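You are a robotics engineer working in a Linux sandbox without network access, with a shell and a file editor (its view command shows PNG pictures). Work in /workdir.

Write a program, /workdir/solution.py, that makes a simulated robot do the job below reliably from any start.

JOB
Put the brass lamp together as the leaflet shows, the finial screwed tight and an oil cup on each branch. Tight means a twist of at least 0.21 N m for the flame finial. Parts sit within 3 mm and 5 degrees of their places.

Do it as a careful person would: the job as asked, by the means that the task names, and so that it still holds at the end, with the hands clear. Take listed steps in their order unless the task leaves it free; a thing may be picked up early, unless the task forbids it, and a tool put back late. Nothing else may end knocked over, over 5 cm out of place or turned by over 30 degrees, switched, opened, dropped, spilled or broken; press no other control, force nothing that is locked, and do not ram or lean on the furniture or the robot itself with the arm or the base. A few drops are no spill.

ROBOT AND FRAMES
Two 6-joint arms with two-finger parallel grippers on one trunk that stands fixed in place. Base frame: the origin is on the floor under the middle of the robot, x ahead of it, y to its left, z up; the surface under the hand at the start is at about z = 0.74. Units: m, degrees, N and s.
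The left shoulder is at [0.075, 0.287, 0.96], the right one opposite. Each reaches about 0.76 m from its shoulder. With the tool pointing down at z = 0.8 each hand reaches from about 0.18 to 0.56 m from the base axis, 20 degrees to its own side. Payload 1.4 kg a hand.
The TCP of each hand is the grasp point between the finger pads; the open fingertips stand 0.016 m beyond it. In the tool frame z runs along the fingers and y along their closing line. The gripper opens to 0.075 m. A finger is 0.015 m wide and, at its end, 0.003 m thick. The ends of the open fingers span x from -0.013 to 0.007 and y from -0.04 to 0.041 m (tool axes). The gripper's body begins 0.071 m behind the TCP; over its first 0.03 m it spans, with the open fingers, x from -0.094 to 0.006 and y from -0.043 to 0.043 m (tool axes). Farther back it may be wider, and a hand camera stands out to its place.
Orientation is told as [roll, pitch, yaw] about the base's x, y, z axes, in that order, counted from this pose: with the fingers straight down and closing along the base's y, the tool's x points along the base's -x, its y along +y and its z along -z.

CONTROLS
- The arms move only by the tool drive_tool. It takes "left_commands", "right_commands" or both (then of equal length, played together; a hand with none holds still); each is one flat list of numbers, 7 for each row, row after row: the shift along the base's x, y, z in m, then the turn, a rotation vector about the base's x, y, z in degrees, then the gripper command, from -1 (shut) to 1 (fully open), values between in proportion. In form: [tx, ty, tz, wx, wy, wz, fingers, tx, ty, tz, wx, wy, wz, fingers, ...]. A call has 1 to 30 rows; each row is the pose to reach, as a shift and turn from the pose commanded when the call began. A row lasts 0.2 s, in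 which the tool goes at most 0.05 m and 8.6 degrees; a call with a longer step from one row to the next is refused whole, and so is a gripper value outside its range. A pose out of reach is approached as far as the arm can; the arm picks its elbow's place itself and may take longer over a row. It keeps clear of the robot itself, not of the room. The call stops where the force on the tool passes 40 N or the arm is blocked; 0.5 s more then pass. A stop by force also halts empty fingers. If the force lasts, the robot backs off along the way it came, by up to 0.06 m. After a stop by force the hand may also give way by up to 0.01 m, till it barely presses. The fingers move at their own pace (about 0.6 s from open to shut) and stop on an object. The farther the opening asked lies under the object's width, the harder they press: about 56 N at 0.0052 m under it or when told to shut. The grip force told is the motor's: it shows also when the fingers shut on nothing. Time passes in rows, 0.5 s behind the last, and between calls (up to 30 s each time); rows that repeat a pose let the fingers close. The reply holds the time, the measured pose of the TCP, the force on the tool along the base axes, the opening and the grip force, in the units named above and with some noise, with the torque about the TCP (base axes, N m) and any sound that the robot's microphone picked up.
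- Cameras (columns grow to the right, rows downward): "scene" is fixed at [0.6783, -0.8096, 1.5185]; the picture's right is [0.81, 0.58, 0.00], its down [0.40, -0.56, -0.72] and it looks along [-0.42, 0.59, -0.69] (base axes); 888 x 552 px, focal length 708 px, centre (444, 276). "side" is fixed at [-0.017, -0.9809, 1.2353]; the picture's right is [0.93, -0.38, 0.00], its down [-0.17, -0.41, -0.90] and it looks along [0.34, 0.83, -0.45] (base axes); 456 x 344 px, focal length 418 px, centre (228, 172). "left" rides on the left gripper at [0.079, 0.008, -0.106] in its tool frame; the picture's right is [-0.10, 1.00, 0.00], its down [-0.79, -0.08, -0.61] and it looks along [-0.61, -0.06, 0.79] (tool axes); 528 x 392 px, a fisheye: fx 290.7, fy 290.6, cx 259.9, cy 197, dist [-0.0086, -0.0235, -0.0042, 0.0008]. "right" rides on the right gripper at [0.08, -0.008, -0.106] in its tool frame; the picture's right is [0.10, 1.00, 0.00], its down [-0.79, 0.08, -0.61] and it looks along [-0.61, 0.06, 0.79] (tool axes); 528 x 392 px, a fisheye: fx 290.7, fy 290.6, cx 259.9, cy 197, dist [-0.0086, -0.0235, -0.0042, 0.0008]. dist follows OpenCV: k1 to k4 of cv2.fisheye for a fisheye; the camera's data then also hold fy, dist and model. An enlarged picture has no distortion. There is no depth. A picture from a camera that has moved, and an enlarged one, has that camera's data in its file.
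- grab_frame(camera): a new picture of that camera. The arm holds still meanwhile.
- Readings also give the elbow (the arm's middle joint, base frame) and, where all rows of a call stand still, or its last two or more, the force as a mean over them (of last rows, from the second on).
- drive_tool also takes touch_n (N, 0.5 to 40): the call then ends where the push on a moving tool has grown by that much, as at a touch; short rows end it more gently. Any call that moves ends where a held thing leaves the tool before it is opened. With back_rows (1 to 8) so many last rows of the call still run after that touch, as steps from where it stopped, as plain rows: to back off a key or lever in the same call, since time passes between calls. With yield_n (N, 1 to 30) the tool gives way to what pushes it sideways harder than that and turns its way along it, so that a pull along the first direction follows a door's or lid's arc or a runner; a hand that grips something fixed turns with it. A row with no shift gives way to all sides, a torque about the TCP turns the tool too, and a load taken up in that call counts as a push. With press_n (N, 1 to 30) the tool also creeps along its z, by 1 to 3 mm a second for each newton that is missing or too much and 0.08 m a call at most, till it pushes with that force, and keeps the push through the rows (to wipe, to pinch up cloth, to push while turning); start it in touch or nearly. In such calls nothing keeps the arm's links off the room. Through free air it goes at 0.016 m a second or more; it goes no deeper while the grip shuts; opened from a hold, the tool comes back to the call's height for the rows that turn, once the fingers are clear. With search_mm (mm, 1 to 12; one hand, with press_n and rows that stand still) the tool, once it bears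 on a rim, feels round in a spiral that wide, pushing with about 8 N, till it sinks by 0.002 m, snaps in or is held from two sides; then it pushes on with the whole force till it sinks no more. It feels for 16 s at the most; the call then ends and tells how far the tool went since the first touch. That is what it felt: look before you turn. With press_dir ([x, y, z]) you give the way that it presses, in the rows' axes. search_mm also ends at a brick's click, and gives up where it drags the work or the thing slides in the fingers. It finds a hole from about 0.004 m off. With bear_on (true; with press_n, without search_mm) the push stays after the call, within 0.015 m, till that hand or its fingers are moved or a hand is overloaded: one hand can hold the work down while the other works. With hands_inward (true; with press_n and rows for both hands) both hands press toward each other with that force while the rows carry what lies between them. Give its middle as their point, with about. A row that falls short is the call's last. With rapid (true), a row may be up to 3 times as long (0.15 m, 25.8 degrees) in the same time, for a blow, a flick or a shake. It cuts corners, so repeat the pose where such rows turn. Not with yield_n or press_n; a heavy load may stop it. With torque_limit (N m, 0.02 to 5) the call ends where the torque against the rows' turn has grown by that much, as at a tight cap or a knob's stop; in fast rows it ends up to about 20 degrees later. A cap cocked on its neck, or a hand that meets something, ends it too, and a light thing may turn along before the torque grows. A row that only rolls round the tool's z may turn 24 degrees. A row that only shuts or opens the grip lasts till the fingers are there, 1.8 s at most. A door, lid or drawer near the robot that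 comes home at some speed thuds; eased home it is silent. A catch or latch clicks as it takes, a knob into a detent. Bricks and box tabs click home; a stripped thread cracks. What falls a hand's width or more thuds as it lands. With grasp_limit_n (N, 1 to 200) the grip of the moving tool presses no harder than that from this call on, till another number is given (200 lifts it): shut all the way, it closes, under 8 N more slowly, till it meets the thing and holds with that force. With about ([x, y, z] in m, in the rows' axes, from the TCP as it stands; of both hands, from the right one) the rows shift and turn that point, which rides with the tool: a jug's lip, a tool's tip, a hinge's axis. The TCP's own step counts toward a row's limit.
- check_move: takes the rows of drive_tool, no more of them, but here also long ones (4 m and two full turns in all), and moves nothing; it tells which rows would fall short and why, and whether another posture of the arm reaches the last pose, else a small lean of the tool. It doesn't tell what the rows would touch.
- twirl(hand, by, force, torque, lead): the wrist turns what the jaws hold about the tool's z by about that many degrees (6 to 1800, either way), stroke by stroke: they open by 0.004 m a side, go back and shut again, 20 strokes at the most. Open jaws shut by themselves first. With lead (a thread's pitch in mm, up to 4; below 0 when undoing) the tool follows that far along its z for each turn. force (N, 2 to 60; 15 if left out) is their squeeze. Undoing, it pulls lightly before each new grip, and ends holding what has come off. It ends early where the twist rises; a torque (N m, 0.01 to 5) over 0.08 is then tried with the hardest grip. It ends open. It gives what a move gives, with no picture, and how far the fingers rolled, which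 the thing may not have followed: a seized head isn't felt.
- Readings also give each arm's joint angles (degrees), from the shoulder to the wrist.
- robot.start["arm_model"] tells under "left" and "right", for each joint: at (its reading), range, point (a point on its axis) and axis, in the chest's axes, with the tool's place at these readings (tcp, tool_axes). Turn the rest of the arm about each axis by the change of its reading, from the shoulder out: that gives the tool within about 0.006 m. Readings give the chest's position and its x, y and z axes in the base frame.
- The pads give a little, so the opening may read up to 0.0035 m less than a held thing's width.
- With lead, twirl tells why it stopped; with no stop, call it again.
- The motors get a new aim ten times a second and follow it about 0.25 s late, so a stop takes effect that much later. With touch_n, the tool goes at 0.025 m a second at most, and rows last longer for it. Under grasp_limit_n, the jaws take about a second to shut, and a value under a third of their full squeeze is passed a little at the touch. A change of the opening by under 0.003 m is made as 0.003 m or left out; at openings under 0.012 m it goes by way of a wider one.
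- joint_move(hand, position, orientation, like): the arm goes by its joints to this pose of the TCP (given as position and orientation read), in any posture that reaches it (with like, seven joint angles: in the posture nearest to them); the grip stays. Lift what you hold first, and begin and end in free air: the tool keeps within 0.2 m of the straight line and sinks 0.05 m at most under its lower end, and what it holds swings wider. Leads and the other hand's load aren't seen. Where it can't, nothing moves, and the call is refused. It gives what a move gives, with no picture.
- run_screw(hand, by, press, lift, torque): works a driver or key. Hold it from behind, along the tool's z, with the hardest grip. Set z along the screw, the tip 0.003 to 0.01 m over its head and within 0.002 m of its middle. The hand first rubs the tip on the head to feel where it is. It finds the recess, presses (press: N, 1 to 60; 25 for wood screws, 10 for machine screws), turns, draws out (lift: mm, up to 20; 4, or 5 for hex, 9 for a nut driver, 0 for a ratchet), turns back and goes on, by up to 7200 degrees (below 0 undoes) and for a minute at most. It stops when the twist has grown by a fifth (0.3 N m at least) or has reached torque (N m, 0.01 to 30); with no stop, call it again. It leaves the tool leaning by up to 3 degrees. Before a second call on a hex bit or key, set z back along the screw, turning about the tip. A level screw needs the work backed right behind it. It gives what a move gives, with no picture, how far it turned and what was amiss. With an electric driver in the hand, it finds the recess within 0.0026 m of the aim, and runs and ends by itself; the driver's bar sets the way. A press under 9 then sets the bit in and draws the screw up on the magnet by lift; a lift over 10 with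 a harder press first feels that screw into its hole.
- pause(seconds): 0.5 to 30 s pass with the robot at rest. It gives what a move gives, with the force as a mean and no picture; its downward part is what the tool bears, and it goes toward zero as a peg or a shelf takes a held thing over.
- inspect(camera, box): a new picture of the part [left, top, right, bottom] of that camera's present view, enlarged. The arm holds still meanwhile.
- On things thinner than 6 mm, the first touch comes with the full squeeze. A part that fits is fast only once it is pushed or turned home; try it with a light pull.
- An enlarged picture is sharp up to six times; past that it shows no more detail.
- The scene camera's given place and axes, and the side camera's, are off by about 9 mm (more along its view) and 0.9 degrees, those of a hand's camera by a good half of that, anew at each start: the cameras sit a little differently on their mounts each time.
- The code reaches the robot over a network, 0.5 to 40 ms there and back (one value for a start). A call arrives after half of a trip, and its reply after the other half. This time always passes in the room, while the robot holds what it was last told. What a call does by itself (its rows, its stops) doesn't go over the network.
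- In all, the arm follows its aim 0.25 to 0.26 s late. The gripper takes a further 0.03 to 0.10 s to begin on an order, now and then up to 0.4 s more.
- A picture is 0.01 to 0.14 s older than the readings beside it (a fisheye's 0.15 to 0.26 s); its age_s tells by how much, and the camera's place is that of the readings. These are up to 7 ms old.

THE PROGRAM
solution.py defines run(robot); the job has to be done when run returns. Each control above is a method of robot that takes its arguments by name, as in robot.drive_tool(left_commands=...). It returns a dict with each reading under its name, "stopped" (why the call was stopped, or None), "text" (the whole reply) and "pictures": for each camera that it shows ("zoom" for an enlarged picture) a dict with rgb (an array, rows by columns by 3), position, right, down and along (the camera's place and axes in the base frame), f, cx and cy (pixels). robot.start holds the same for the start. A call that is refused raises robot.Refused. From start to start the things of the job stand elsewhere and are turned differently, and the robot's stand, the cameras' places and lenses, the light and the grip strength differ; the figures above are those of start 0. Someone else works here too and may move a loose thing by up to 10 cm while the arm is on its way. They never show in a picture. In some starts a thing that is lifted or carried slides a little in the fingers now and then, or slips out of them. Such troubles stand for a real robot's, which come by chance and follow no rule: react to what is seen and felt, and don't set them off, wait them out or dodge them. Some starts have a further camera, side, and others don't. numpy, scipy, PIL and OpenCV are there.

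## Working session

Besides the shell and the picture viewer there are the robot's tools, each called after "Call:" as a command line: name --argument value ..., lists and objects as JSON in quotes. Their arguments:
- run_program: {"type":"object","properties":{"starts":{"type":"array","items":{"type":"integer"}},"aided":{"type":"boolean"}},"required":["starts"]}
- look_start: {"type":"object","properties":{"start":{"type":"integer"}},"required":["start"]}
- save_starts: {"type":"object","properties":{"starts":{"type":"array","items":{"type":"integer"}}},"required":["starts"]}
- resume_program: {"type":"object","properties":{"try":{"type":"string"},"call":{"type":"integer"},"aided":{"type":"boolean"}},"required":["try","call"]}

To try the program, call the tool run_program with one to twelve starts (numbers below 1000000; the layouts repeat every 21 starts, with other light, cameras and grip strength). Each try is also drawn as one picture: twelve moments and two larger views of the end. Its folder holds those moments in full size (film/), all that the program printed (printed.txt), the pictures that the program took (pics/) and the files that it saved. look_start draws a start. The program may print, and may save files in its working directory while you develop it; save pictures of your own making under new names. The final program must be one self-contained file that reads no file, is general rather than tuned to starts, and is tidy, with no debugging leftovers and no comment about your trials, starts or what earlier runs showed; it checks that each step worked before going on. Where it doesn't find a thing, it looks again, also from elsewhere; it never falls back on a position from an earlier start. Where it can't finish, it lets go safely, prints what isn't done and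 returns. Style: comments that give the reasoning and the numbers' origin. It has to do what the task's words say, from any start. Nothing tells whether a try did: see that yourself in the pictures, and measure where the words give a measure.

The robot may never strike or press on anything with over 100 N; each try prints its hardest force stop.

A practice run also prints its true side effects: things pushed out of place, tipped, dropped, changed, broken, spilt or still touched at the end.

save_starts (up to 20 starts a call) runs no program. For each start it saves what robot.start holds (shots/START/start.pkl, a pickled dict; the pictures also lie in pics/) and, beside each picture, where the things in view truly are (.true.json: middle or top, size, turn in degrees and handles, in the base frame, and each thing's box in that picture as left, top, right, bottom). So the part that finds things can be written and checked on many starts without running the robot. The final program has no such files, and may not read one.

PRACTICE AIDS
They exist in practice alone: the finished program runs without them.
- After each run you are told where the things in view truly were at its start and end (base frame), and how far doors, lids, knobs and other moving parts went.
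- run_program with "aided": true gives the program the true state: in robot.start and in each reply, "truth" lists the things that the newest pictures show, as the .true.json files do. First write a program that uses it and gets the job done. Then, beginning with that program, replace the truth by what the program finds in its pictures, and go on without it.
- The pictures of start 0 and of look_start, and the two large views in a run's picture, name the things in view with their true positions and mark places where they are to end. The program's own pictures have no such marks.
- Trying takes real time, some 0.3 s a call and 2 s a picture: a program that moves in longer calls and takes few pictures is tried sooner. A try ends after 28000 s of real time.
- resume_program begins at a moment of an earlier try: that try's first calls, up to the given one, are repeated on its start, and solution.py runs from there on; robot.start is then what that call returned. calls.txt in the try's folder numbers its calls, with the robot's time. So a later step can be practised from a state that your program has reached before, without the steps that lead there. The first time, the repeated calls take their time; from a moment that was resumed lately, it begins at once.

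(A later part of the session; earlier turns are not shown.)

```bash
cd /workdir; cat src/kin.py src/view.py src/shapes.py
```

```text
import copy

import cv2
import numpy as np
from scipy.spatial import ConvexHull, cKDTree
from scipy.spatial.transform import Rotation

TABLE = 0.74                        # height of the table top, from the task
UP = np.array([0.0, 0.0, 1.0])
DOWN = np.diag([-1.0, 1.0, -1.0])   # the tool's axes at orientation [0, 0, 0]
SIDES = ('left', 'right')


class Trouble(Exception):
    """A step did not work out. The caller may try it another way."""


# --- Poses: 4 x 4 matrices, alone or in stacks ---------------------------------------------------------------

def norm(v):
    return np.linalg.norm(v, axis=-1)


def unit(v):
    v = np.asarray(v, float)
    return v / (norm(v)[..., None] + 1e-12)


def rot(v):
    """Rotation matrix of a rotation vector in radians."""
    v = np.asarray(v, float)
    a = np.sqrt((v * v).sum(-1))[..., None, None] + 1e-9
    K = np.zeros(v.shape + (3,))
    K[..., [2, 0, 1], [1, 2, 0]], K[..., [1, 2, 0], [2, 0, 1]] = v, -v
    return np.eye(3) + np.sin(a) / a * K + (1 - np.cos(a)) / (a * a) * (K @ K)


def rotvec(R):
    return Rotation.from_matrix(R).as_rotvec()


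def turn(axis, degrees):
    return rot(unit(axis) * np.radians(degrees)[..., None])


def angle(a, b):
    """Degrees between two directions."""
    return np.degrees(np.arccos(np.clip((unit(a) * unit(b)).sum(-1), -1, 1)))


def heading(v):
    return np.degrees(np.arctan2(v[..., 1], v[..., 0]))


def pose(R=np.eye(3), p=(0, 0, 0)):
    T = np.zeros(np.broadcast_shapes(np.shape(R)[:-2], np.shape(p)[:-1]) + (4, 4))
    T[..., :3, :3], T[..., :3, 3], T[..., 3, 3] = R, p, 1
    return T


def inv(T):
    back = np.swapaxes(T[..., :3, :3], -1, -2)
    return pose(back, -(back @ T[..., :3, 3:])[..., 0])


def apply(T, points):
    """The points (one, or a list) as each of the poses carries them."""
    points = np.asarray(points)
    return points @ np.swapaxes(T[..., :3, :3], -1, -2) + (T[..., None, :3, 3] if points.ndim > 1 else T[..., :3, 3])


def shifted(T, by):
    return pose(T[..., :3, :3], T[..., :3, 3] + by)


def about(point, R):
    """The turn R about a point."""
    return pose(R, point - R @ point)


def tilted(azimuth, tilt):
    """The tool leaning by tilt from straight down, its fingers toward azimuth and its camera underneath."""
    return turn(UP, azimuth) @ turn([0, -1, 0], tilt) @ DOWN


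# --- The arms' geometry, in closed form: lengths and joint ranges as robot.start['arm_model'] gives them -----

SHOULDER = {'left': np.array([0.06, 0.3, 0.96]), 'right': np.array([0.06, -0.3, 0.96])}
MIRROR = {'left': -1.0, 'right': 1.0}
UPPER, FORE, FORE_BEND, WRIST = 0.264, 0.2523, np.radians(13.76), 0.074
TCP = np.array([0.044, 0.0, 0.1663])        # from the wrist's middle, in tool axes
Q_LOW = np.array([-148, -88, 2, -88, 2, -118.0])
Q_HIGH = np.array([173, 118, 175, 88, 178, 118.0])


def forward(side, q):
    """For six joint angles: the tool's pose, a point on each joint's axis, and these axes."""
    s = MIRROR[side]
    a = np.moveaxis(np.radians(q), -1, 0)[..., None]
    out = np.cos(a[0]) * [1, 0, 0] + np.sin(a[0]) * [0, s, 0]
    across = np.cross(UP, out)

    def link(pitch):
        return out * np.sin(pitch) + UP * np.cos(pitch)

    shoulder = SHOULDER[side] + 0.02 * out
    elbow = shoulder + UPPER * link(a[1])
    knuckle = elbow + FORE * link(a[1] + a[2] - FORE_BEND)
    u, w = link(a[1] + a[2] + a[3]), link(a[1] + a[2] + a[3] + np.pi / 2)
    wrist = knuckle + WRIST * u
    z = u * np.sin(a[4]) + s * across * np.cos(a[4])
    x = w * np.cos(a[5]) + s * np.cross(z, w) * np.sin(a[5])
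    R = np.stack([x, np.cross(z, x), z], -1)
    return (pose(R, wrist + R @ TCP), np.stack([SHOULDER[side] + 0 * out, shoulder, elbow, knuckle, wrist, wrist], -2),
            np.stack([UP + 0 * out, across, across, across, w, z], -2))


def inverse(side, T):
    """Joint angles for a tool pose, and the room left: degrees to a joint's end or mm to full stretch."""
    s = MIRROR[side]
    R = T[..., :3, :3]
    W = T[..., :3, 3] - R @ TCP - SHOULDER[side]
    out = unit(W * [1, 1, 0])
    x, z = R[..., 0], R[..., 2]
    sideways = np.arcsin(np.clip((z * np.cross(UP, out)).sum(-1), -1, 1))
    pitch = np.arctan2((z * out).sum(-1), z[..., 2])
    pitch = np.where(pitch < -np.pi / 3, pitch + 2 * np.pi, pitch)
    w = out * np.cos(pitch)[..., None] - UP * np.sin(pitch)[..., None]
    roll = np.arctan2((x * np.cross(z, w)).sum(-1), (x * w).sum(-1))
    r, v = norm(W[..., :2]) - 0.02 - WRIST * np.sin(pitch), W[..., 2] - WRIST * np.cos(pitch)
    span = np.hypot(r, v)
    bend = np.arccos(np.clip((span ** 2 - UPPER ** 2 - FORE ** 2) / (2 * UPPER * FORE), -1, 1))
    lift = np.arctan2(r, v) - np.arctan2(FORE * np.sin(bend), UPPER + FORE * np.cos(bend))
    q = np.degrees(np.stack([s * np.arctan2(W[..., 1], W[..., 0]), lift, bend + FORE_BEND,
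                             pitch - lift - bend - FORE_BEND, np.pi / 2 - s * sideways, s * roll], -1))
    return q, np.minimum(np.minimum(q - Q_LOW, Q_HIGH - q).min(-1), (UPPER + FORE - span) * 1000)


def read_pose(reply, side):
    R = Rotation.from_euler('xyz', reply[side + '_orientation'], degrees=True).as_matrix() @ DOWN
    return pose(R, reply[side + '_position'])
from kin import *


class View:
    """One picture with its lens."""

    def __init__(self, pic):
        self.rgb = pic['rgb']
        self.h, self.w = self.rgb.shape[:2]
        U, _, Vt = np.linalg.svd(np.stack([pic['right'], pic['down'], pic['along']], 1))
        self.read = pose(U @ Vt, pic['position'])
        self.f, self.c = pic['f'], np.array([pic['cx'], pic['cy']])
        self.dist = pic.get('dist')
        if self.dist is None:
            self.c = self.c - 0.5
        self.levels = []

    def level(self, k):
        """The picture, smoothed against grain and halved k times."""
        while len(self.levels) <= k:
            self.levels.append(cv2.pyrDown(self.levels[-1]) if self.levels else
                               cv2.GaussianBlur(self.rgb.astype(np.float32), (0, 0), 0.8))
        return self.levels[k]

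    def project(self, P):
        """Pixels of points given in the camera's axes."""
        if self.dist is None:
            return P[..., :2] / np.maximum(P[..., 2:], 1e-3) * self.f + self.c
        r = np.hypot(P[..., 0], P[..., 1]) + 1e-9
        a = np.minimum(np.arctan2(r, P[..., 2]), 1.45)
        k, b = self.dist, a * a
        return P[..., :2] * (self.f * a * (1 + b * (k[0] + b * (k[1] + b * (k[2] + b * k[3])))) / r)[..., None] + self.c

    def rays(self, px):
        m = (np.asarray(px, float) - self.c) / self.f
        if self.dist is not None:
            d = np.hypot(m[..., 0], m[..., 1]) + 1e-9
            a, k = d, self.dist
            for _ in range(8):
                b = a * a
                a = np.minimum(d / (1 + b * (k[0] + b * (k[1] + b * (k[2] + b * k[3])))), 1.45)
            m = m * (np.tan(a) / d)[..., None]
        v = np.concatenate([m, np.ones_like(m[..., :1])], -1)
        return v / np.linalg.norm(v, axis=-1, keepdims=True)
from view import *

BRASS, HOLE, CREASE, PLAIN = range(4)


class Shape:
    """A solid made of convex pieces, with the sharp edges that show inside its outline."""

    def __init__(self, kind=BRASS):
        self.kind = kind
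        self.pts, self.hulls, self.lines = np.zeros((0, 3)), [], []
        self.planes = self.cloud = None
        self.mouth = np.inf

    def points(self, mm):
        mm = np.asarray(mm, float)
        index = len(self.pts) + np.arange(mm.size // 3).reshape(mm.shape[:-1])
        self.pts = np.vstack([self.pts, mm.reshape(-1, 3) / 1000])
        return index

    def piece(self, mm):
        self.hulls.append(self.points(mm).ravel())
        return self

    def lathe(self, profile, at=(0, 0), n=36):
        """A turned body from (radius, height) pairs, cut into convex pieces at its hollows."""
        rings = self.points([circle(r, z, n, at) for r, z in profile])
        d = np.diff(np.array(profile, float), axis=0)
        hollows = 1 + np.flatnonzero(d[:-1, 0] * d[1:, 1] - d[:-1, 1] * d[1:, 0] < 0)
        cuts = [0, *hollows, len(profile) - 1]
        self.hulls += [rings[a:b + 1].ravel() for a, b in zip(cuts, cuts[1:])]
        return self

    def edge(self, mm, kind, facing=1):
        """A closed sharp edge, counter-clockwise from above, on a face that looks up (1) or down (-1)."""
        i = self.points(mm)[::facing]
        self.lines.append(np.stack([i, np.roll(i, -1), 0 * i + kind, 0 * i + facing], 1))
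        return self

    def finish(self):
        self.lines = np.vstack(self.lines) if self.lines else np.zeros((0, 4), int)
        self.centre = (self.pts.min(0) + self.pts.max(0)) / 2
        self.radius = np.linalg.norm(self.pts - self.centre, axis=1).max()
        self.detail = 0.0015 if self.kind == PLAIN else self.radius / 14
        return self

    def bounds(self):
        """Supporting planes of each piece: its own faces where they are few, else an even choice of them."""
        if self.planes is None:
            planes, balls = [], []
            for h in self.hulls:
                P = self.pts[h]
                hull = ConvexHull(P, qhull_options='QJ')
                tri = P[hull.simplices]
                area = np.linalg.norm(np.cross(tri[:, 1] - tri[:, 0], tri[:, 2] - tri[:, 0]), axis=1)
                normals = hull.equations[:, :3]
                chosen, near = [], np.full(len(normals), -1.0)
                for _ in range(48):
                    chosen.append(normals[np.argmax((1 - near) * area ** 0.25)])
                    near = np.maximum(near, normals @ chosen[-1])
                N = np.array(chosen)
                planes.append(np.column_stack([N, (P @ N.T).max(0)]))
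                c = (P.min(0) + P.max(0)) / 2
                balls.append([*c, np.linalg.norm(P - c, axis=1).max()])
            self.planes, self.balls = np.array(planes), np.array(balls)
        return self.planes, self.balls

    def skin(self):
        """Points about 2 mm apart on the surface. The mouths of the bowls stay open."""
        if self.cloud is None:
            step, found = max(0.002, self.radius / 25), []
            for h in self.hulls:
                hull = ConvexHull(self.pts[h], qhull_options='QJ')
                for corners in self.pts[h][hull.simplices]:
                    if np.abs(corners[:, 2] - self.mouth).max() > 0.0003:
                        n = int(norm(corners - np.roll(corners, 1, 0)).max() / step * 1.5) + 1
                        i, j = np.triu_indices(n + 1)
                        found.append(np.stack([i, j - i, n - j], 1) / n @ corners)
            found = np.vstack(found)
            self.cloud = found[np.unique(np.rint(found / step), axis=0, return_index=True)[1]]
        return self.cloud

    def hides(self, eye, X, margin):
        """Which of the points X the shape, grown by margin, hides from the eye (all in its own axes)."""
        out = np.zeros(len(X), bool)
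        D = X - eye
        L2 = (D * D).sum(1)
        c = self.centre - eye
        t = np.clip(D @ c / L2, 0, 1)
        if not (np.linalg.norm(D * t[:, None] - c, axis=1) < self.radius + margin).any():
            return out
        planes, balls = self.bounds()
        C = balls[:, :3] - eye
        along = D @ C.T
        t = np.clip(along / L2[:, None], 0, 1)
        i, h = np.nonzero((C * C).sum(1) - 2 * t * along + t * t * L2[:, None] < (balls[:, 3] + margin) ** 2)
        room = (planes[..., 3] + margin - planes[..., :3] @ eye)[h]
        rate = np.einsum('ijk,ik->ij', planes[h, :, :3], D[i])
        t = room / np.where(np.abs(rate) < 1e-12, 1e-12, rate)
        enter = np.where(rate < 0, t, 0).max(1)
        leave = np.where(rate >= 0, t, 1).min(1)
        out[i[enter < leave]] = True
        return out

    def flat(self, T, size):
        """Outline polygons and mask as a pinhole camera aimed at the shape sees them; T: shape in the camera."""
        P = apply(T, self.pts)
        z = unit(apply(T, self.centre))
        x = unit(np.cross([0, 1, 0], z))
        Q = P @ np.stack([x, np.cross(z, x), z], 1)
        U = Q[:, :2] / np.maximum(Q[:, 2:], 0.01)
        U -= U.min(0)
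        U = (U * (size / U.max()) + 4).astype(np.float32)
        mask = np.zeros((size + 9, size + 9), np.uint8)
        loops = [h[cv2.convexHull(U[h], returnPoints=False)[:, 0]] for h in self.hulls]
        fixed = (U * 16).astype(np.int32)
        for loop in loops:
            cv2.fillConvexPoly(mask, fixed[loop], 1, cv2.LINE_8, 4)
        return P, U, loops, mask

    def contour(self, view, T, count, ends=False):
        """About count points of the outline and as many again, at most, of the sharp edges.

        Gives their ends and share along the model's edges, their pixels, outward normals and kinds."""
        P, U, loops, mask = self.flat(T, 360)
        a, b = np.concatenate(loops), np.concatenate([np.roll(loop, -1) for loop in loops])
        i, t = spaced(np.linalg.norm(U[b] - U[a], axis=1), 1300 / count)
        a, b = a[i], b[i]
        d = U[b] - U[a]
        out = d[:, ::-1] * [1, -1] / np.linalg.norm(d, axis=1, keepdims=True)
        probe = np.rint(U[a] + d * t[:, None] + 2.0 * out).astype(int)
        keep = mask[probe[:, 1], probe[:, 0]] == 0
        a, b, t = a[keep], b[keep], t[keep]
        kind = np.full(len(a), self.kind)
        if len(self.lines):
            eye = inv(T)[:3, 3]
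            sight = eye - self.pts[self.lines[:, 0]]
            L = self.lines[sight[:, 2] * self.lines[:, 3] > 0.12 * np.linalg.norm(sight, axis=1)]
            if len(L):
                i, u = spaced(np.linalg.norm(U[L[:, 1]] - U[L[:, 0]], axis=1), 1000 / count)
                L = L[i]
                X = self.pts[L[:, 0]] * (1 - u[:, None]) + self.pts[L[:, 1]] * u[:, None]
                keep = ~self.hides(eye, X + np.outer(L[:, 3], [0, 0, 0.0004]), -0.0003)
                a, b = np.concatenate([a, L[keep, 1]]), np.concatenate([b, L[keep, 0]])
                t, kind = np.concatenate([t, 1 - u[keep]]), np.concatenate([kind, L[keep, 2]])
        D = P[b] - P[a]
        X = P[a] + D * t[:, None]
        px = view.project(X)
        d = view.project(X + 0.01 * D) - px
        normal = d[:, ::-1] * [1, -1] / (np.linalg.norm(d, axis=1, keepdims=True) + 1e-12)
        if ends: return a, b, t, px, normal, kind  # DEV
        return self.pts[a] * (1 - t[:, None]) + self.pts[b] * t[:, None], px, normal, kind


def spaced(lengths, step):
    """Evenly spaced places along a chain of edges: edge numbers and shares."""
    ends = np.cumsum(lengths)
    s = np.arange(step / 2, ends[-1], step)
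    i = np.searchsorted(ends, s)
    return i, 1 - (ends[i] - s) / lengths[i]


def circle(r, z, n=36, at=(0, 0)):
    a = np.arange(n) * 2 * np.pi / n
    return np.stack([at[0] + r * np.cos(a), at[1] + r * np.sin(a), 0 * a + z], 1)


def ball(r, n=60):
    z = 1 - (2 * np.arange(n) + 1) / n
    a = np.arange(n) * 2.399963
    return r * np.stack([np.sqrt(1 - z * z) * np.cos(a), np.sqrt(1 - z * z) * np.sin(a), z], 1)


def rounded_box(low, high, r):
    low, high = np.array(low, float), np.array(high, float)
    corner = np.array([[1, 0, 0], [0, 1, 0], [0, 0, 1], [.71, .71, 0], [.71, 0, .71], [0, .71, .71], [.58, .58, .58]])
    signs = np.array([[x, y, z] for x in (-1, 1) for y in (-1, 1) for z in (-1, 1)])
    return (low + high) / 2 + signs[:, None] * ((high - low) / 2 - r + r * corner)


def lobed(shape, levels, floor):
    """A five-lipped bowl. Each level: height, and the radii 0, 3, 12, 24 and 36 degrees from a lip."""
    angles = np.radians([0, 3, 12, 24, 36, 48, 60, 69] + 72 * np.arange(5)[:, None]).ravel()
    rings = []
    for z, *radii in levels:
        r = np.tile(np.array(radii)[[0, 1, 2, 3, 4, 3, 2, 1]], 5)
        rings.append(np.stack([r * np.cos(angles), r * np.sin(angles), 0 * r + z], 1))
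    index = shape.points(rings)
    base = shape.points([circle(r, z, 20) for r, z in floor]).ravel()
    shape.hulls.append(np.concatenate([base, index.reshape(-1, 5, 8)[:, :, 2:7].ravel()]))
    shape.hulls += [index[:, np.arange(8 * k - 2, 8 * k + 3)].ravel() for k in range(5)]
    shape.mouth = levels[-1][0] / 1000
    return shape.edge(rings[-1], CREASE)
```

```bash
cd /workdir; cat src/dims.py src/models.py src/belief.py src/edges.py
```

```text
DIMS = {
 'foot': [(74.7, 2.3), (74.89, 6.68), (64.0, 8.0), (61.0, 11.0), (60.01, 15.62), (48.25, 20.61), (34.14, 26.34), (19.0, 32.0), (19.0, 36.0), (22.48, 37.03), (21.05, 40.52)],
 'rod': [(3.97, 41.0), (3.98, 205.0), (3.97, 205.2), (3.8, 217.31), (2.93, 219.0)],
 'dish': [(10.0, 0.0), (27.0, 1.6), (41.0, 4.6), (49.94, 10.5), (50.07, 11.01), (12.0, 19.0), (11.0, 20.0), (4.48, 20.0)],
 'stout': [(10.46, -0.0), (11.48, 1.69), (9.9, 4.91), (7.25, 7.48), (11.09, 9.63), (10.05, 10.93), (16.59, 14.87), (19.36, 17.52), (4.52, 40.0)],
 'slim': [(10.47, -0.0), (11.48, 1.68), (8.04, 7.71), (7.9, 9.88), (11.04, 12.0), (8.74, 13.87), (11.25, 18.67), (13.19, 22.27), (4.52, 50.0)],
 'ring': [(28.99, 18.0), (12.14, 24.8), (4.83, 4.52)],
 'bead': [(9.88, 0.0), (13.37, 1.97), (14.94, 5.01), (14.91, 7.0), (4.56, 14.0)],
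 'bowl': [(12.0, 0.0), (29.8, 3.3), (9.37, 42.0, 42.84, 39.36, 38.55, 38.44), (16.86, 51.26, 50.64, 44.49, 42.68, 42.9), (12.0, 25.0), (11.0, 26.0), (4.46, 26.0)],
 'cup': [(11.61, 0.0), (12.21, 0.61), (8.72, 6.55), (8.38, 10.02), (15.78, 12.91), (16.14, 18.5, 19.59, 18.91, 18.99, 17.5), (28.0, 25.07, 24.86, 22.39, 21.48, 21.6), (3.8, 0.0)],
 'finial': [(11.65, -0.0), (13.06, 1.35), (12.85, 9.94), (7.67, 14.34), (6.08, 16.29), (5.88, 20.66), (6.5, 19.21), (15.14, 29.41), (15.51, 33.55), (10.54, 45.83), (0.83, 58.39), (3.0, 0.6), (4.47, 0.0)],
 'branch': [(5.91, 4.39, 16.0), (-3.83, 9.8, 5.78, 16.44), (4.98,), (3.87, 14.08), (10.59, 25.03), (15.86, 26.89), (26.6, 25.51), (36.23, 8.67), (45.08, 7.28), (54.52, 8.06), (59.06, 13.95), (59.91,), (6.0, 16.71), (9.93, 19.62), (9.95, 21.72), (3.97, 28.61), (2.6, 30.66), (19.79, 15.34, 6.99, 1.42)],
 'finger': [(16.0, 4.79, -4.66, 0.0, 1.8, 1.8), (14.4, 6.33, -6.33, -0.24, 2.72, 2.31), (-12.92, 6.59, -30.9, 0.69, 6.58, 4.0), (-35.0, 6.9, -52.97, 1.97, 14.29, 6.0), (-56.0, 8.22, -85.0, 2.88, 20.8, 10.0)],
}
from shapes import *
from dims import DIMS


def mirrored(half, height):
    return list(half) + [(r, height - z) for r, z in half[::-1]]


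def bore(s, r, height):
    return s.edge(circle(r, height, 24), HOLE).edge(circle(r, 0, 24), HOLE, -1)


def build(name, d):
    s = Shape(PLAIN if name in ('rod', 'finger') else BRASS)
    if name == 'foot':
        s.lathe(d, n=48).edge(circle(*d[-1]), CREASE)
    elif name == 'rod':
        s.lathe(d, n=24)
    elif name == 'dish':
        bore(s.lathe(d[:5], n=48).lathe([(d[5][0], 9), *d[5:7]]), d[7][0], 20).edge(circle(*d[4], 48), CREASE)
        s.mouth = d[4][1] / 1000
    elif name in ('stout', 'slim'):
        h = 40 if name == 'stout' else 50
        bore(s.lathe(mirrored(d[:-1], h)), d[-1][0], h)
    elif name == 'bead':
        bore(s.lathe(mirrored(d[:-1], 14)[:4] + mirrored(d[:-1], 14)[5:]), d[-1][0], 14)
    elif name == 'ring':
        (R, h), (r0, r1), (w, b) = d
        bore(s.lathe([(R, 0), (R, h)], n=48), b, h).edge(circle(R, h, 48), CREASE)
        for k in range(4):
            s.edge(np.array([[r0, -w, h], [r1, -w, h], [r1, w, h], [r0, w, h]]) @ turn(UP, 90 * k).T, HOLE)
    elif name == 'bowl':
        bore(lobed(s, d[2:4], d[:2]).lathe([(d[4][0], 16), *d[4:6]]), d[6][0], 26)
    elif name == 'cup':
        lobed(s.lathe(d[:4], n=24), d[5:7], d[3:5]).edge(circle(d[7][0], 0, 24), HOLE, -1)
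    elif name == 'finial':
        s.lathe(d[:6]).edge(circle(d[12][0], 0, 24), HOLE, -1)
        t, c = d[11]
        s.piece([[sx * (w - k), sy * (t - c + k), z - k * (i == 4)] for i, (w, z) in enumerate(d[6:11])
                 for k in (0, c) for sx in (-1, 1) for sy in (-1, 1)])
    elif name == 'branch':
        (a, b, depth), (x0, x1, w, h), (r,) = d[:3]
        s.piece(rounded_box((-a, -b, -depth), (a, b, 0), 1.2)).piece(rounded_box((x0, -w, 0), (x1, w, h), 1.5))
        joints = [s.points(ball(r) + [x, 0, z]) for x, z in d[3:11]]
        s.hulls += [np.concatenate(pair) for pair in zip(joints, joints[1:])]
        at = (d[11][0], 0)
        s.lathe(d[12:15], at, 24).lathe([(d[15][0], d[14][1]), *d[15:17]], at, 16)
        x, z, r, t = d[17]
        s.piece([circle(r, y, 16)[:, [0, 2, 1]] + [x, 0, z] for y in (-t, t)])
    elif name == 'finger':
        cuts = [s.points([[front, gap, z], [back, gap, z], [back, gap + u, z], [front, gap + t, z]])
                for z, front, back, gap, t, u in d]
        s.hulls += [np.concatenate(pair) for pair in zip(cuts, cuts[1:])]
    return s.finish()


def flipped(shape):
    """The mirror image across the plane y = 0."""
    s = Shape(shape.kind)
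    s.pts, s.hulls = shape.pts * [1, -1, 1], shape.hulls
    return s.finish()


SHAPE = {name: build(name, d) for name, d in DIMS.items()}
SHAPE['thumb'] = flipped(SHAPE['finger'])
SHAPE['tip'] = Shape(PLAIN).lathe([(4.0, 185), *DIMS['rod'][2:]], n=24).finish()
SHAPE['palm'] = Shape(PLAIN).piece(rounded_box((-100, -62, -85), (12, 62, -50), 1)).finish()


def jaws(width):
    """Both fingers at an opening, as one shape."""
    s = Shape(PLAIN)
    for sign in (1, -1):
        s.hulls += [len(s.pts) + h for h in SHAPE['finger'].hulls]
        s.pts = np.vstack([s.pts, (SHAPE['finger'].pts + [0, width / 2, 0]) * [1, sign, 1]])
    return s.finish()
from models import *


# --- What is known of every pose, and how well ---------------------------------------------------------------

def doubt(shift, degrees, axes=np.eye(3)):
    """Covariance of a pose from its doubts (m, degrees) along the given axes."""
    C = np.zeros((6, 6))
    C[:3, :3] = axes * np.square(shift) @ axes.T
    C[3:, 3:] = axes * np.square(np.radians(degrees)) @ axes.T
    return C


def lever(r):
    """How the small motion (shift, turn) of one point shows at another, r away on the same body."""
    J = np.eye(6)
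    J[:3, 3:] = [[0, r[2], -r[1]], [-r[2], 0, r[0]], [r[1], -r[0], 0]]
    return J


def difference(T, base):
    return np.concatenate([T[:3, 3] - base[:3, 3], rotvec(T[:3, :3] @ base[:3, :3].T)])


def nudged(T, x):
    return pose(rot(x[3:]) @ T[:3, :3], T[:3, 3] + x[:3])


class Belief:
    """One Kalman filter over the cameras, the arms' errors and the parts.

    A picture only tells where a thing is against its camera. The filter shares each such reading out, so
    that a look at a known part also corrects the arm that carries the camera."""

    def __init__(self):
        self.members, self.cov = [], np.zeros((0, 0))

    def enrol(self, member, size):
        self.members.append(member)
        self.cov = np.pad(self.cov, (0, size))
        return slice(len(self.cov) - size, len(self.cov))

    def against(self, frame, other, at):
        """How the frame moves against the other (or the room) at a point, for each unknown."""
        return frame.motion(at) - (other.motion(at) if other else 0)

    def spread(self, frame, other, at):
        H = self.against(frame, other, at)
        return H @ self.cov @ H.T

    def learn(self, frame, other, T, A, b):
        """Take in a reading: near the pose T, the frame's log likelihood has slope b and curvature A."""
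        seen = inv(other.T) @ T
        moved = np.zeros(len(self.cov))
        for _ in range(3):
            H = self.against(frame, other, frame.T[:3, 3])
            gain = self.cov @ H.T @ np.linalg.inv(np.eye(6) + A @ H @ self.cov @ H.T)
            step = gain @ (b + A @ (difference(other.T @ seen, frame.T) + H @ moved)) - moved
            moved += step
            for member in self.members:
                member.nudge(step[member.index])
        self.cov = self.cov - gain @ A @ H @ self.cov
        self.cov = (self.cov + self.cov.T) / 2


class Frame:
    """A pose that rides on a parent frame, or stands in the room."""

    def __init__(self, belief, T, cov, parent=None):
        self.belief, self.index = belief, belief.enrol(self, 6)
        self.put(T, cov, parent)

    @property
    def T(self):
        return self.parent.T @ self.local if self.parent else self.local

    def axes(self):
        return np.kron(np.eye(2), self.parent.T[:3, :3] if self.parent else np.eye(3))

    def put(self, T, cov, parent=None):
        """Forget the past: the frame is at T with that doubt, both in base axes."""
        self.parent, self.local = parent, inv(parent.T) @ T if parent else T.copy()
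        self.belief.cov[self.index] = self.belief.cov[:, self.index] = 0
        self.loosen(cov)

    def loosen(self, cov):
        self.belief.cov[self.index, self.index] += self.axes().T @ cov @ self.axes()

    def nudge(self, x):
        self.local = nudged(self.local, x)

    def motion(self, at):
        J = self.parent.motion(at) if self.parent else np.zeros((6, len(self.belief.cov)))
        J[:, self.index] = lever(at - self.T[:3, 3]) @ self.axes()
        return J
from belief import *
from dev import *


# --- Fitting a shape to the edges in a picture ---------------------------------------------------------------

def brassiness(rgb):
    """Brass takes the blue out of whatever it mirrors, even the dark table; nothing else near it does."""
    return np.log((rgb[..., 1] + 5) / (rgb[..., 2] + 5))


def edge_score(inner, outer, step, kind):
    """How well a change of colour suits an edge of that kind, 0 to 1. step: the change right at the place."""
    light = (inner.sum(-1) + outer.sum(-1)) / 6 + 25
    sharp = np.sqrt((step * step).sum(-1)) / light
    sharp = sharp / (sharp + 0.12)
    b = brassiness(inner)
    within = np.clip(0.5 + 2.5 * b, 0.35, 1)    # never nothing: at a grazing angle brass looks white
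    brass = within * (0.55 + 0.45 * np.clip((b - brassiness(outer)) / 0.35, -0.6, 1))
    hole = np.clip((outer[..., 1] - inner[..., 1]) / light * 2.5, 0, 1)
    return sharp * np.choose(kind, [brass, hole, 0.6 * within, 0.8])


class Trace:
    """The edges of one shape in one picture, pulled from a first guess onto what the picture shows.

    camera and guess are poses in the base frame, cov is the doubt of the guess against the camera, and
    hidden(eye, points) tells which points other things hide."""
    POINTS = 110        # along a whole outline
    READINGS = 25       # errors of neighbouring points go together: an outline is worth about so many
    SLACK = 0.0002      # m: how far the real edges lie off the drawn shapes

    def __init__(self, view, camera, shape, guess, cov, hidden):
        self.view, self.camera, self.shape, self.hidden = view, camera, shape, hidden
        self.guess, self.cov, self.T = guess, cov, guess
        self.quality = self.surprise = self.share = 0.0

    def draw(self):
        """Lay out points along the visible edges; false if there are too few."""
        view, seen = self.view, inv(self.camera) @ self.T
        centre = apply(seen, self.shape.centre)
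        if centre[2] < 0.02:
            return False
        X, px, normal, kind = self.shape.contour(view, seen, self.POINTS)
        keep = (px > 2).all(1) & (px < [view.w - 3, view.h - 3]).all(1)
        if keep.any():
            keep[keep] = ~self.hidden(self.camera[:3, 3], apply(self.T, X[keep]))
        self.X, self.px, self.normal, self.kind = X[keep], px[keep], normal[keep], kind[keep]
        self.share = keep.mean()
        self.scale = view.f / np.linalg.norm(centre)
        self.sigma = np.hypot(0.35, self.SLACK * self.scale)
        return keep.sum() > 11

    def probe(self, reach):
        """Score the picture along each point's normal, reach pixels either way, and keep the peaks."""
        k = int(np.clip(np.ceil(np.log2(reach / 12)), 0, 3))
        n = int(np.ceil(reach / 2 ** k)) + 3
        s = np.arange(-n, n + 1.0)
        at = (self.px[:, None] / 2 ** k + self.normal[:, None] * s[:, None]).astype(np.float32)
        line = cv2.remap(self.view.level(k), at[..., 0], at[..., 1], cv2.INTER_LINEAR,
                         borderMode=cv2.BORDER_REPLICATE)
        step = line[:, 3:-1] - line[:, 1:-3]
        score = edge_score(line[:, :-4], line[:, 4:], step, self.kind[:, None])
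        g = np.sqrt((step * step).sum(-1))
        before, here, after = g[:, :-2], g[:, 1:-1], g[:, 2:]
        peak = (here >= before) & (here > after)
        self.score = score[:, 1:-1] * peak
        self.place = (s[3:-3] + 0.5 * (before - after) / np.where(peak, before - 2 * here + after, 1e9)) * 2 ** k
        self.grain = 2 ** k

    def offsets(self):
        """How far the points are now from where they were drawn, and how that changes with the pose."""
        world = apply(self.T, self.X)
        P = (world - self.camera[:3, 3]) @ self.camera[:3, :3]
        px = self.view.project(P[:, None] + 1e-5 * np.eye(4, 3))
        slope = np.einsum('ij,njk->nki', self.camera[:3, :3], (px[:, :3] - px[:, 3:]) / 1e-5)
        return px[:, 3] - self.px, np.concatenate([slope, np.cross((world - self.T[:3, 3])[:, None], slope)], 2)

    def match(self, width):
        """Pair each point with the best peak about width pixels near; gives slopes, gaps and weights."""
        moved, slope = self.offsets()
        width = max(width, 1.2 * self.grain, 2 * self.sigma)
        gap = self.place - (moved * self.normal).sum(1)[:, None]
        pull = self.score / (1 + (gap / width) ** 2) ** 2
        best = np.arange(len(gap)), pull.argmax(1)
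        self.gap, self.found = gap[best], self.score[best]
        weight = pull[best] * self.READINGS / self.POINTS / max(self.sigma, 0.3 * width) ** 2
        return np.einsum('nk,nki->ni', self.normal, slope), self.gap, weight

    def solve(self, J, gap, weight, swell=0.0):
        """One step of least squares between the gaps and the first guess.

        The whole outline may be swollen by some pixels, so a thin thing's width says little of its distance."""
        self.A, b = J.T @ (J * weight[:, None]), J.T @ (weight * gap)
        if swell:
            alike = weight * (self.kind != CREASE)
            share = J.T @ alike / (alike.sum() + swell ** -2)
            self.A, b = self.A - np.outer(share, J.T @ alike), b - share * (alike @ gap)
        before = difference(self.T, self.guess)
        pull = np.linalg.solve(np.eye(6) + self.A @ self.cov, b + self.A @ before)
        after = self.cov @ pull
        self.T, self.b, self.surprise = nudged(self.guess, after), pull, float(pull @ after)

    def shift(self, by):
        """Move the shape so that its outline shifts by so many pixels."""
        for _ in range(2):
            moved, slope = self.offsets()
            weight = 1 / len(moved) / (1 + 0.0005 * self.scale) ** 2
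            self.solve(slope.reshape(-1, 6), (by - moved).ravel(), np.full(moved.size, weight))

    def refine(self, reaches):
        """Draw, match and solve, looking ever less far (m) for the edges. Gives the share borne out."""
        self.quality = 0.0
        for reach in reaches:
            if not self.draw():
                return 0.0
            reach = max(reach * self.scale, 3.0)
            self.probe(reach)
            for share in (0.6, 0.35, 0.2):
                self.solve(*self.match(share * reach), 0.6 * self.sigma)
        self.match(0)
        self.quality = float(np.mean(np.clip(self.found / 0.3, 0, 1) * (np.abs(self.gap) < 1 + 1.6 * self.sigma)))
        return self.quality

    def slide(self, reach):
        """The best few shifts of the whole outline within reach pixels."""
        detail = min(self.shape.detail * self.scale, reach / 5)
        k = int(np.clip(np.floor(np.log2(max(detail, 1))), 0, 3))
        n = int(np.ceil(reach / 2 ** k))
        at = np.rint(self.px / 2 ** k).astype(int)
        low, pad = at.min(0), n + 3
        high = at.max(0) + 2 * pad + 1
        image = cv2.copyMakeBorder(self.view.level(k), pad, pad + 1, pad, pad + 1, cv2.BORDER_REPLICATE)
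        image = image[low[1]:high[1], low[0]:high[0]]
        at = at - low + pad
        steps = np.array([[1, 0], [1, 1], [0, 1], [-1, 1], [-1, 0], [-1, -1], [0, -1], [1, -1]])
        way = np.rint(np.arctan2(self.normal[:, 1], self.normal[:, 0]) * 4 / np.pi).astype(int) % 8
        total = np.zeros((2 * n + 1, 2 * n + 1), np.float32)
        for w, kind in set(zip(way, self.kind)):
            mine = at[(way == w) & (self.kind == kind)]
            (x0, y0), (x1, y1), (dx, dy) = mine.min(0) - n - 1, mine.max(0) + n + 2, steps[w]
            inner, outer = image[y0 - dy:y1 - dy, x0 - dx:x1 - dx], image[y0 + dy:y1 + dy, x0 + dx:x1 + dx]
            along = image[y0 + dx:y1 + dx, x0 - dy:x1 - dy] - image[y0 - dx:y1 - dx, x0 + dy:x1 + dy]
            step = outer - inner
            a, b = (step * step).sum(-1), (along * along).sum(-1)
            score = (edge_score(inner, outer, step, kind) * a / (a + 2 * b + 4)).astype(np.float32)
            score = (score + cv2.dilate(score, np.ones((3, 3)))) / 2
            for x, y in mine - [x0, y0]:
                total += score[y - n:y + n + 1, x - n:x + n + 1]
        grid = np.arange(-n, n + 1) * 2.0 ** k
        total = total * (1 - 0.2 * (grid ** 2 + grid[:, None] ** 2) / reach ** 2)
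        y, x = np.nonzero(total >= cv2.dilate(total, np.ones((5, 5))))
        order = np.argsort(-total[y, x])[:3]
        return [np.array([grid[x[i]], grid[y[i]]]) for i in order if total[y[i], x[i]] > 0.6 * total.max()]

    @property
    def worth(self):
        """Quality, less a toll for lying far outside the doubt of the guess."""
        return self.quality - 0.01 * max(self.surprise - 8, 0)

    def search(self, starts=()):
        """The best fit within the doubt of the guess, begun from the guess and from any further poses."""
        best = copy.copy(self)
        for T in (self.guess, *starts):
            self.T = T
            if not self.draw():
                continue
            slope = self.offsets()[1].mean(0)
            reach = 3.5 * np.sqrt(np.linalg.eigvalsh(slope @ self.cov @ slope.T)[-1] + 1e-9)
            near = reach < max(0.002 * self.scale, 3)
            for by in [None] if near else self.slide(min(reach + 2, 250)):
                trial = copy.copy(self)
                if by is not None:
                    trial.shift(by)
                trial.refine((0.002, 0.001) if near and not starts else (0.003, 0.002, 0.001))
                best = trial if trial.worth > best.worth else best
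                if best.worth > 0.85:
                    return best
        return best
```

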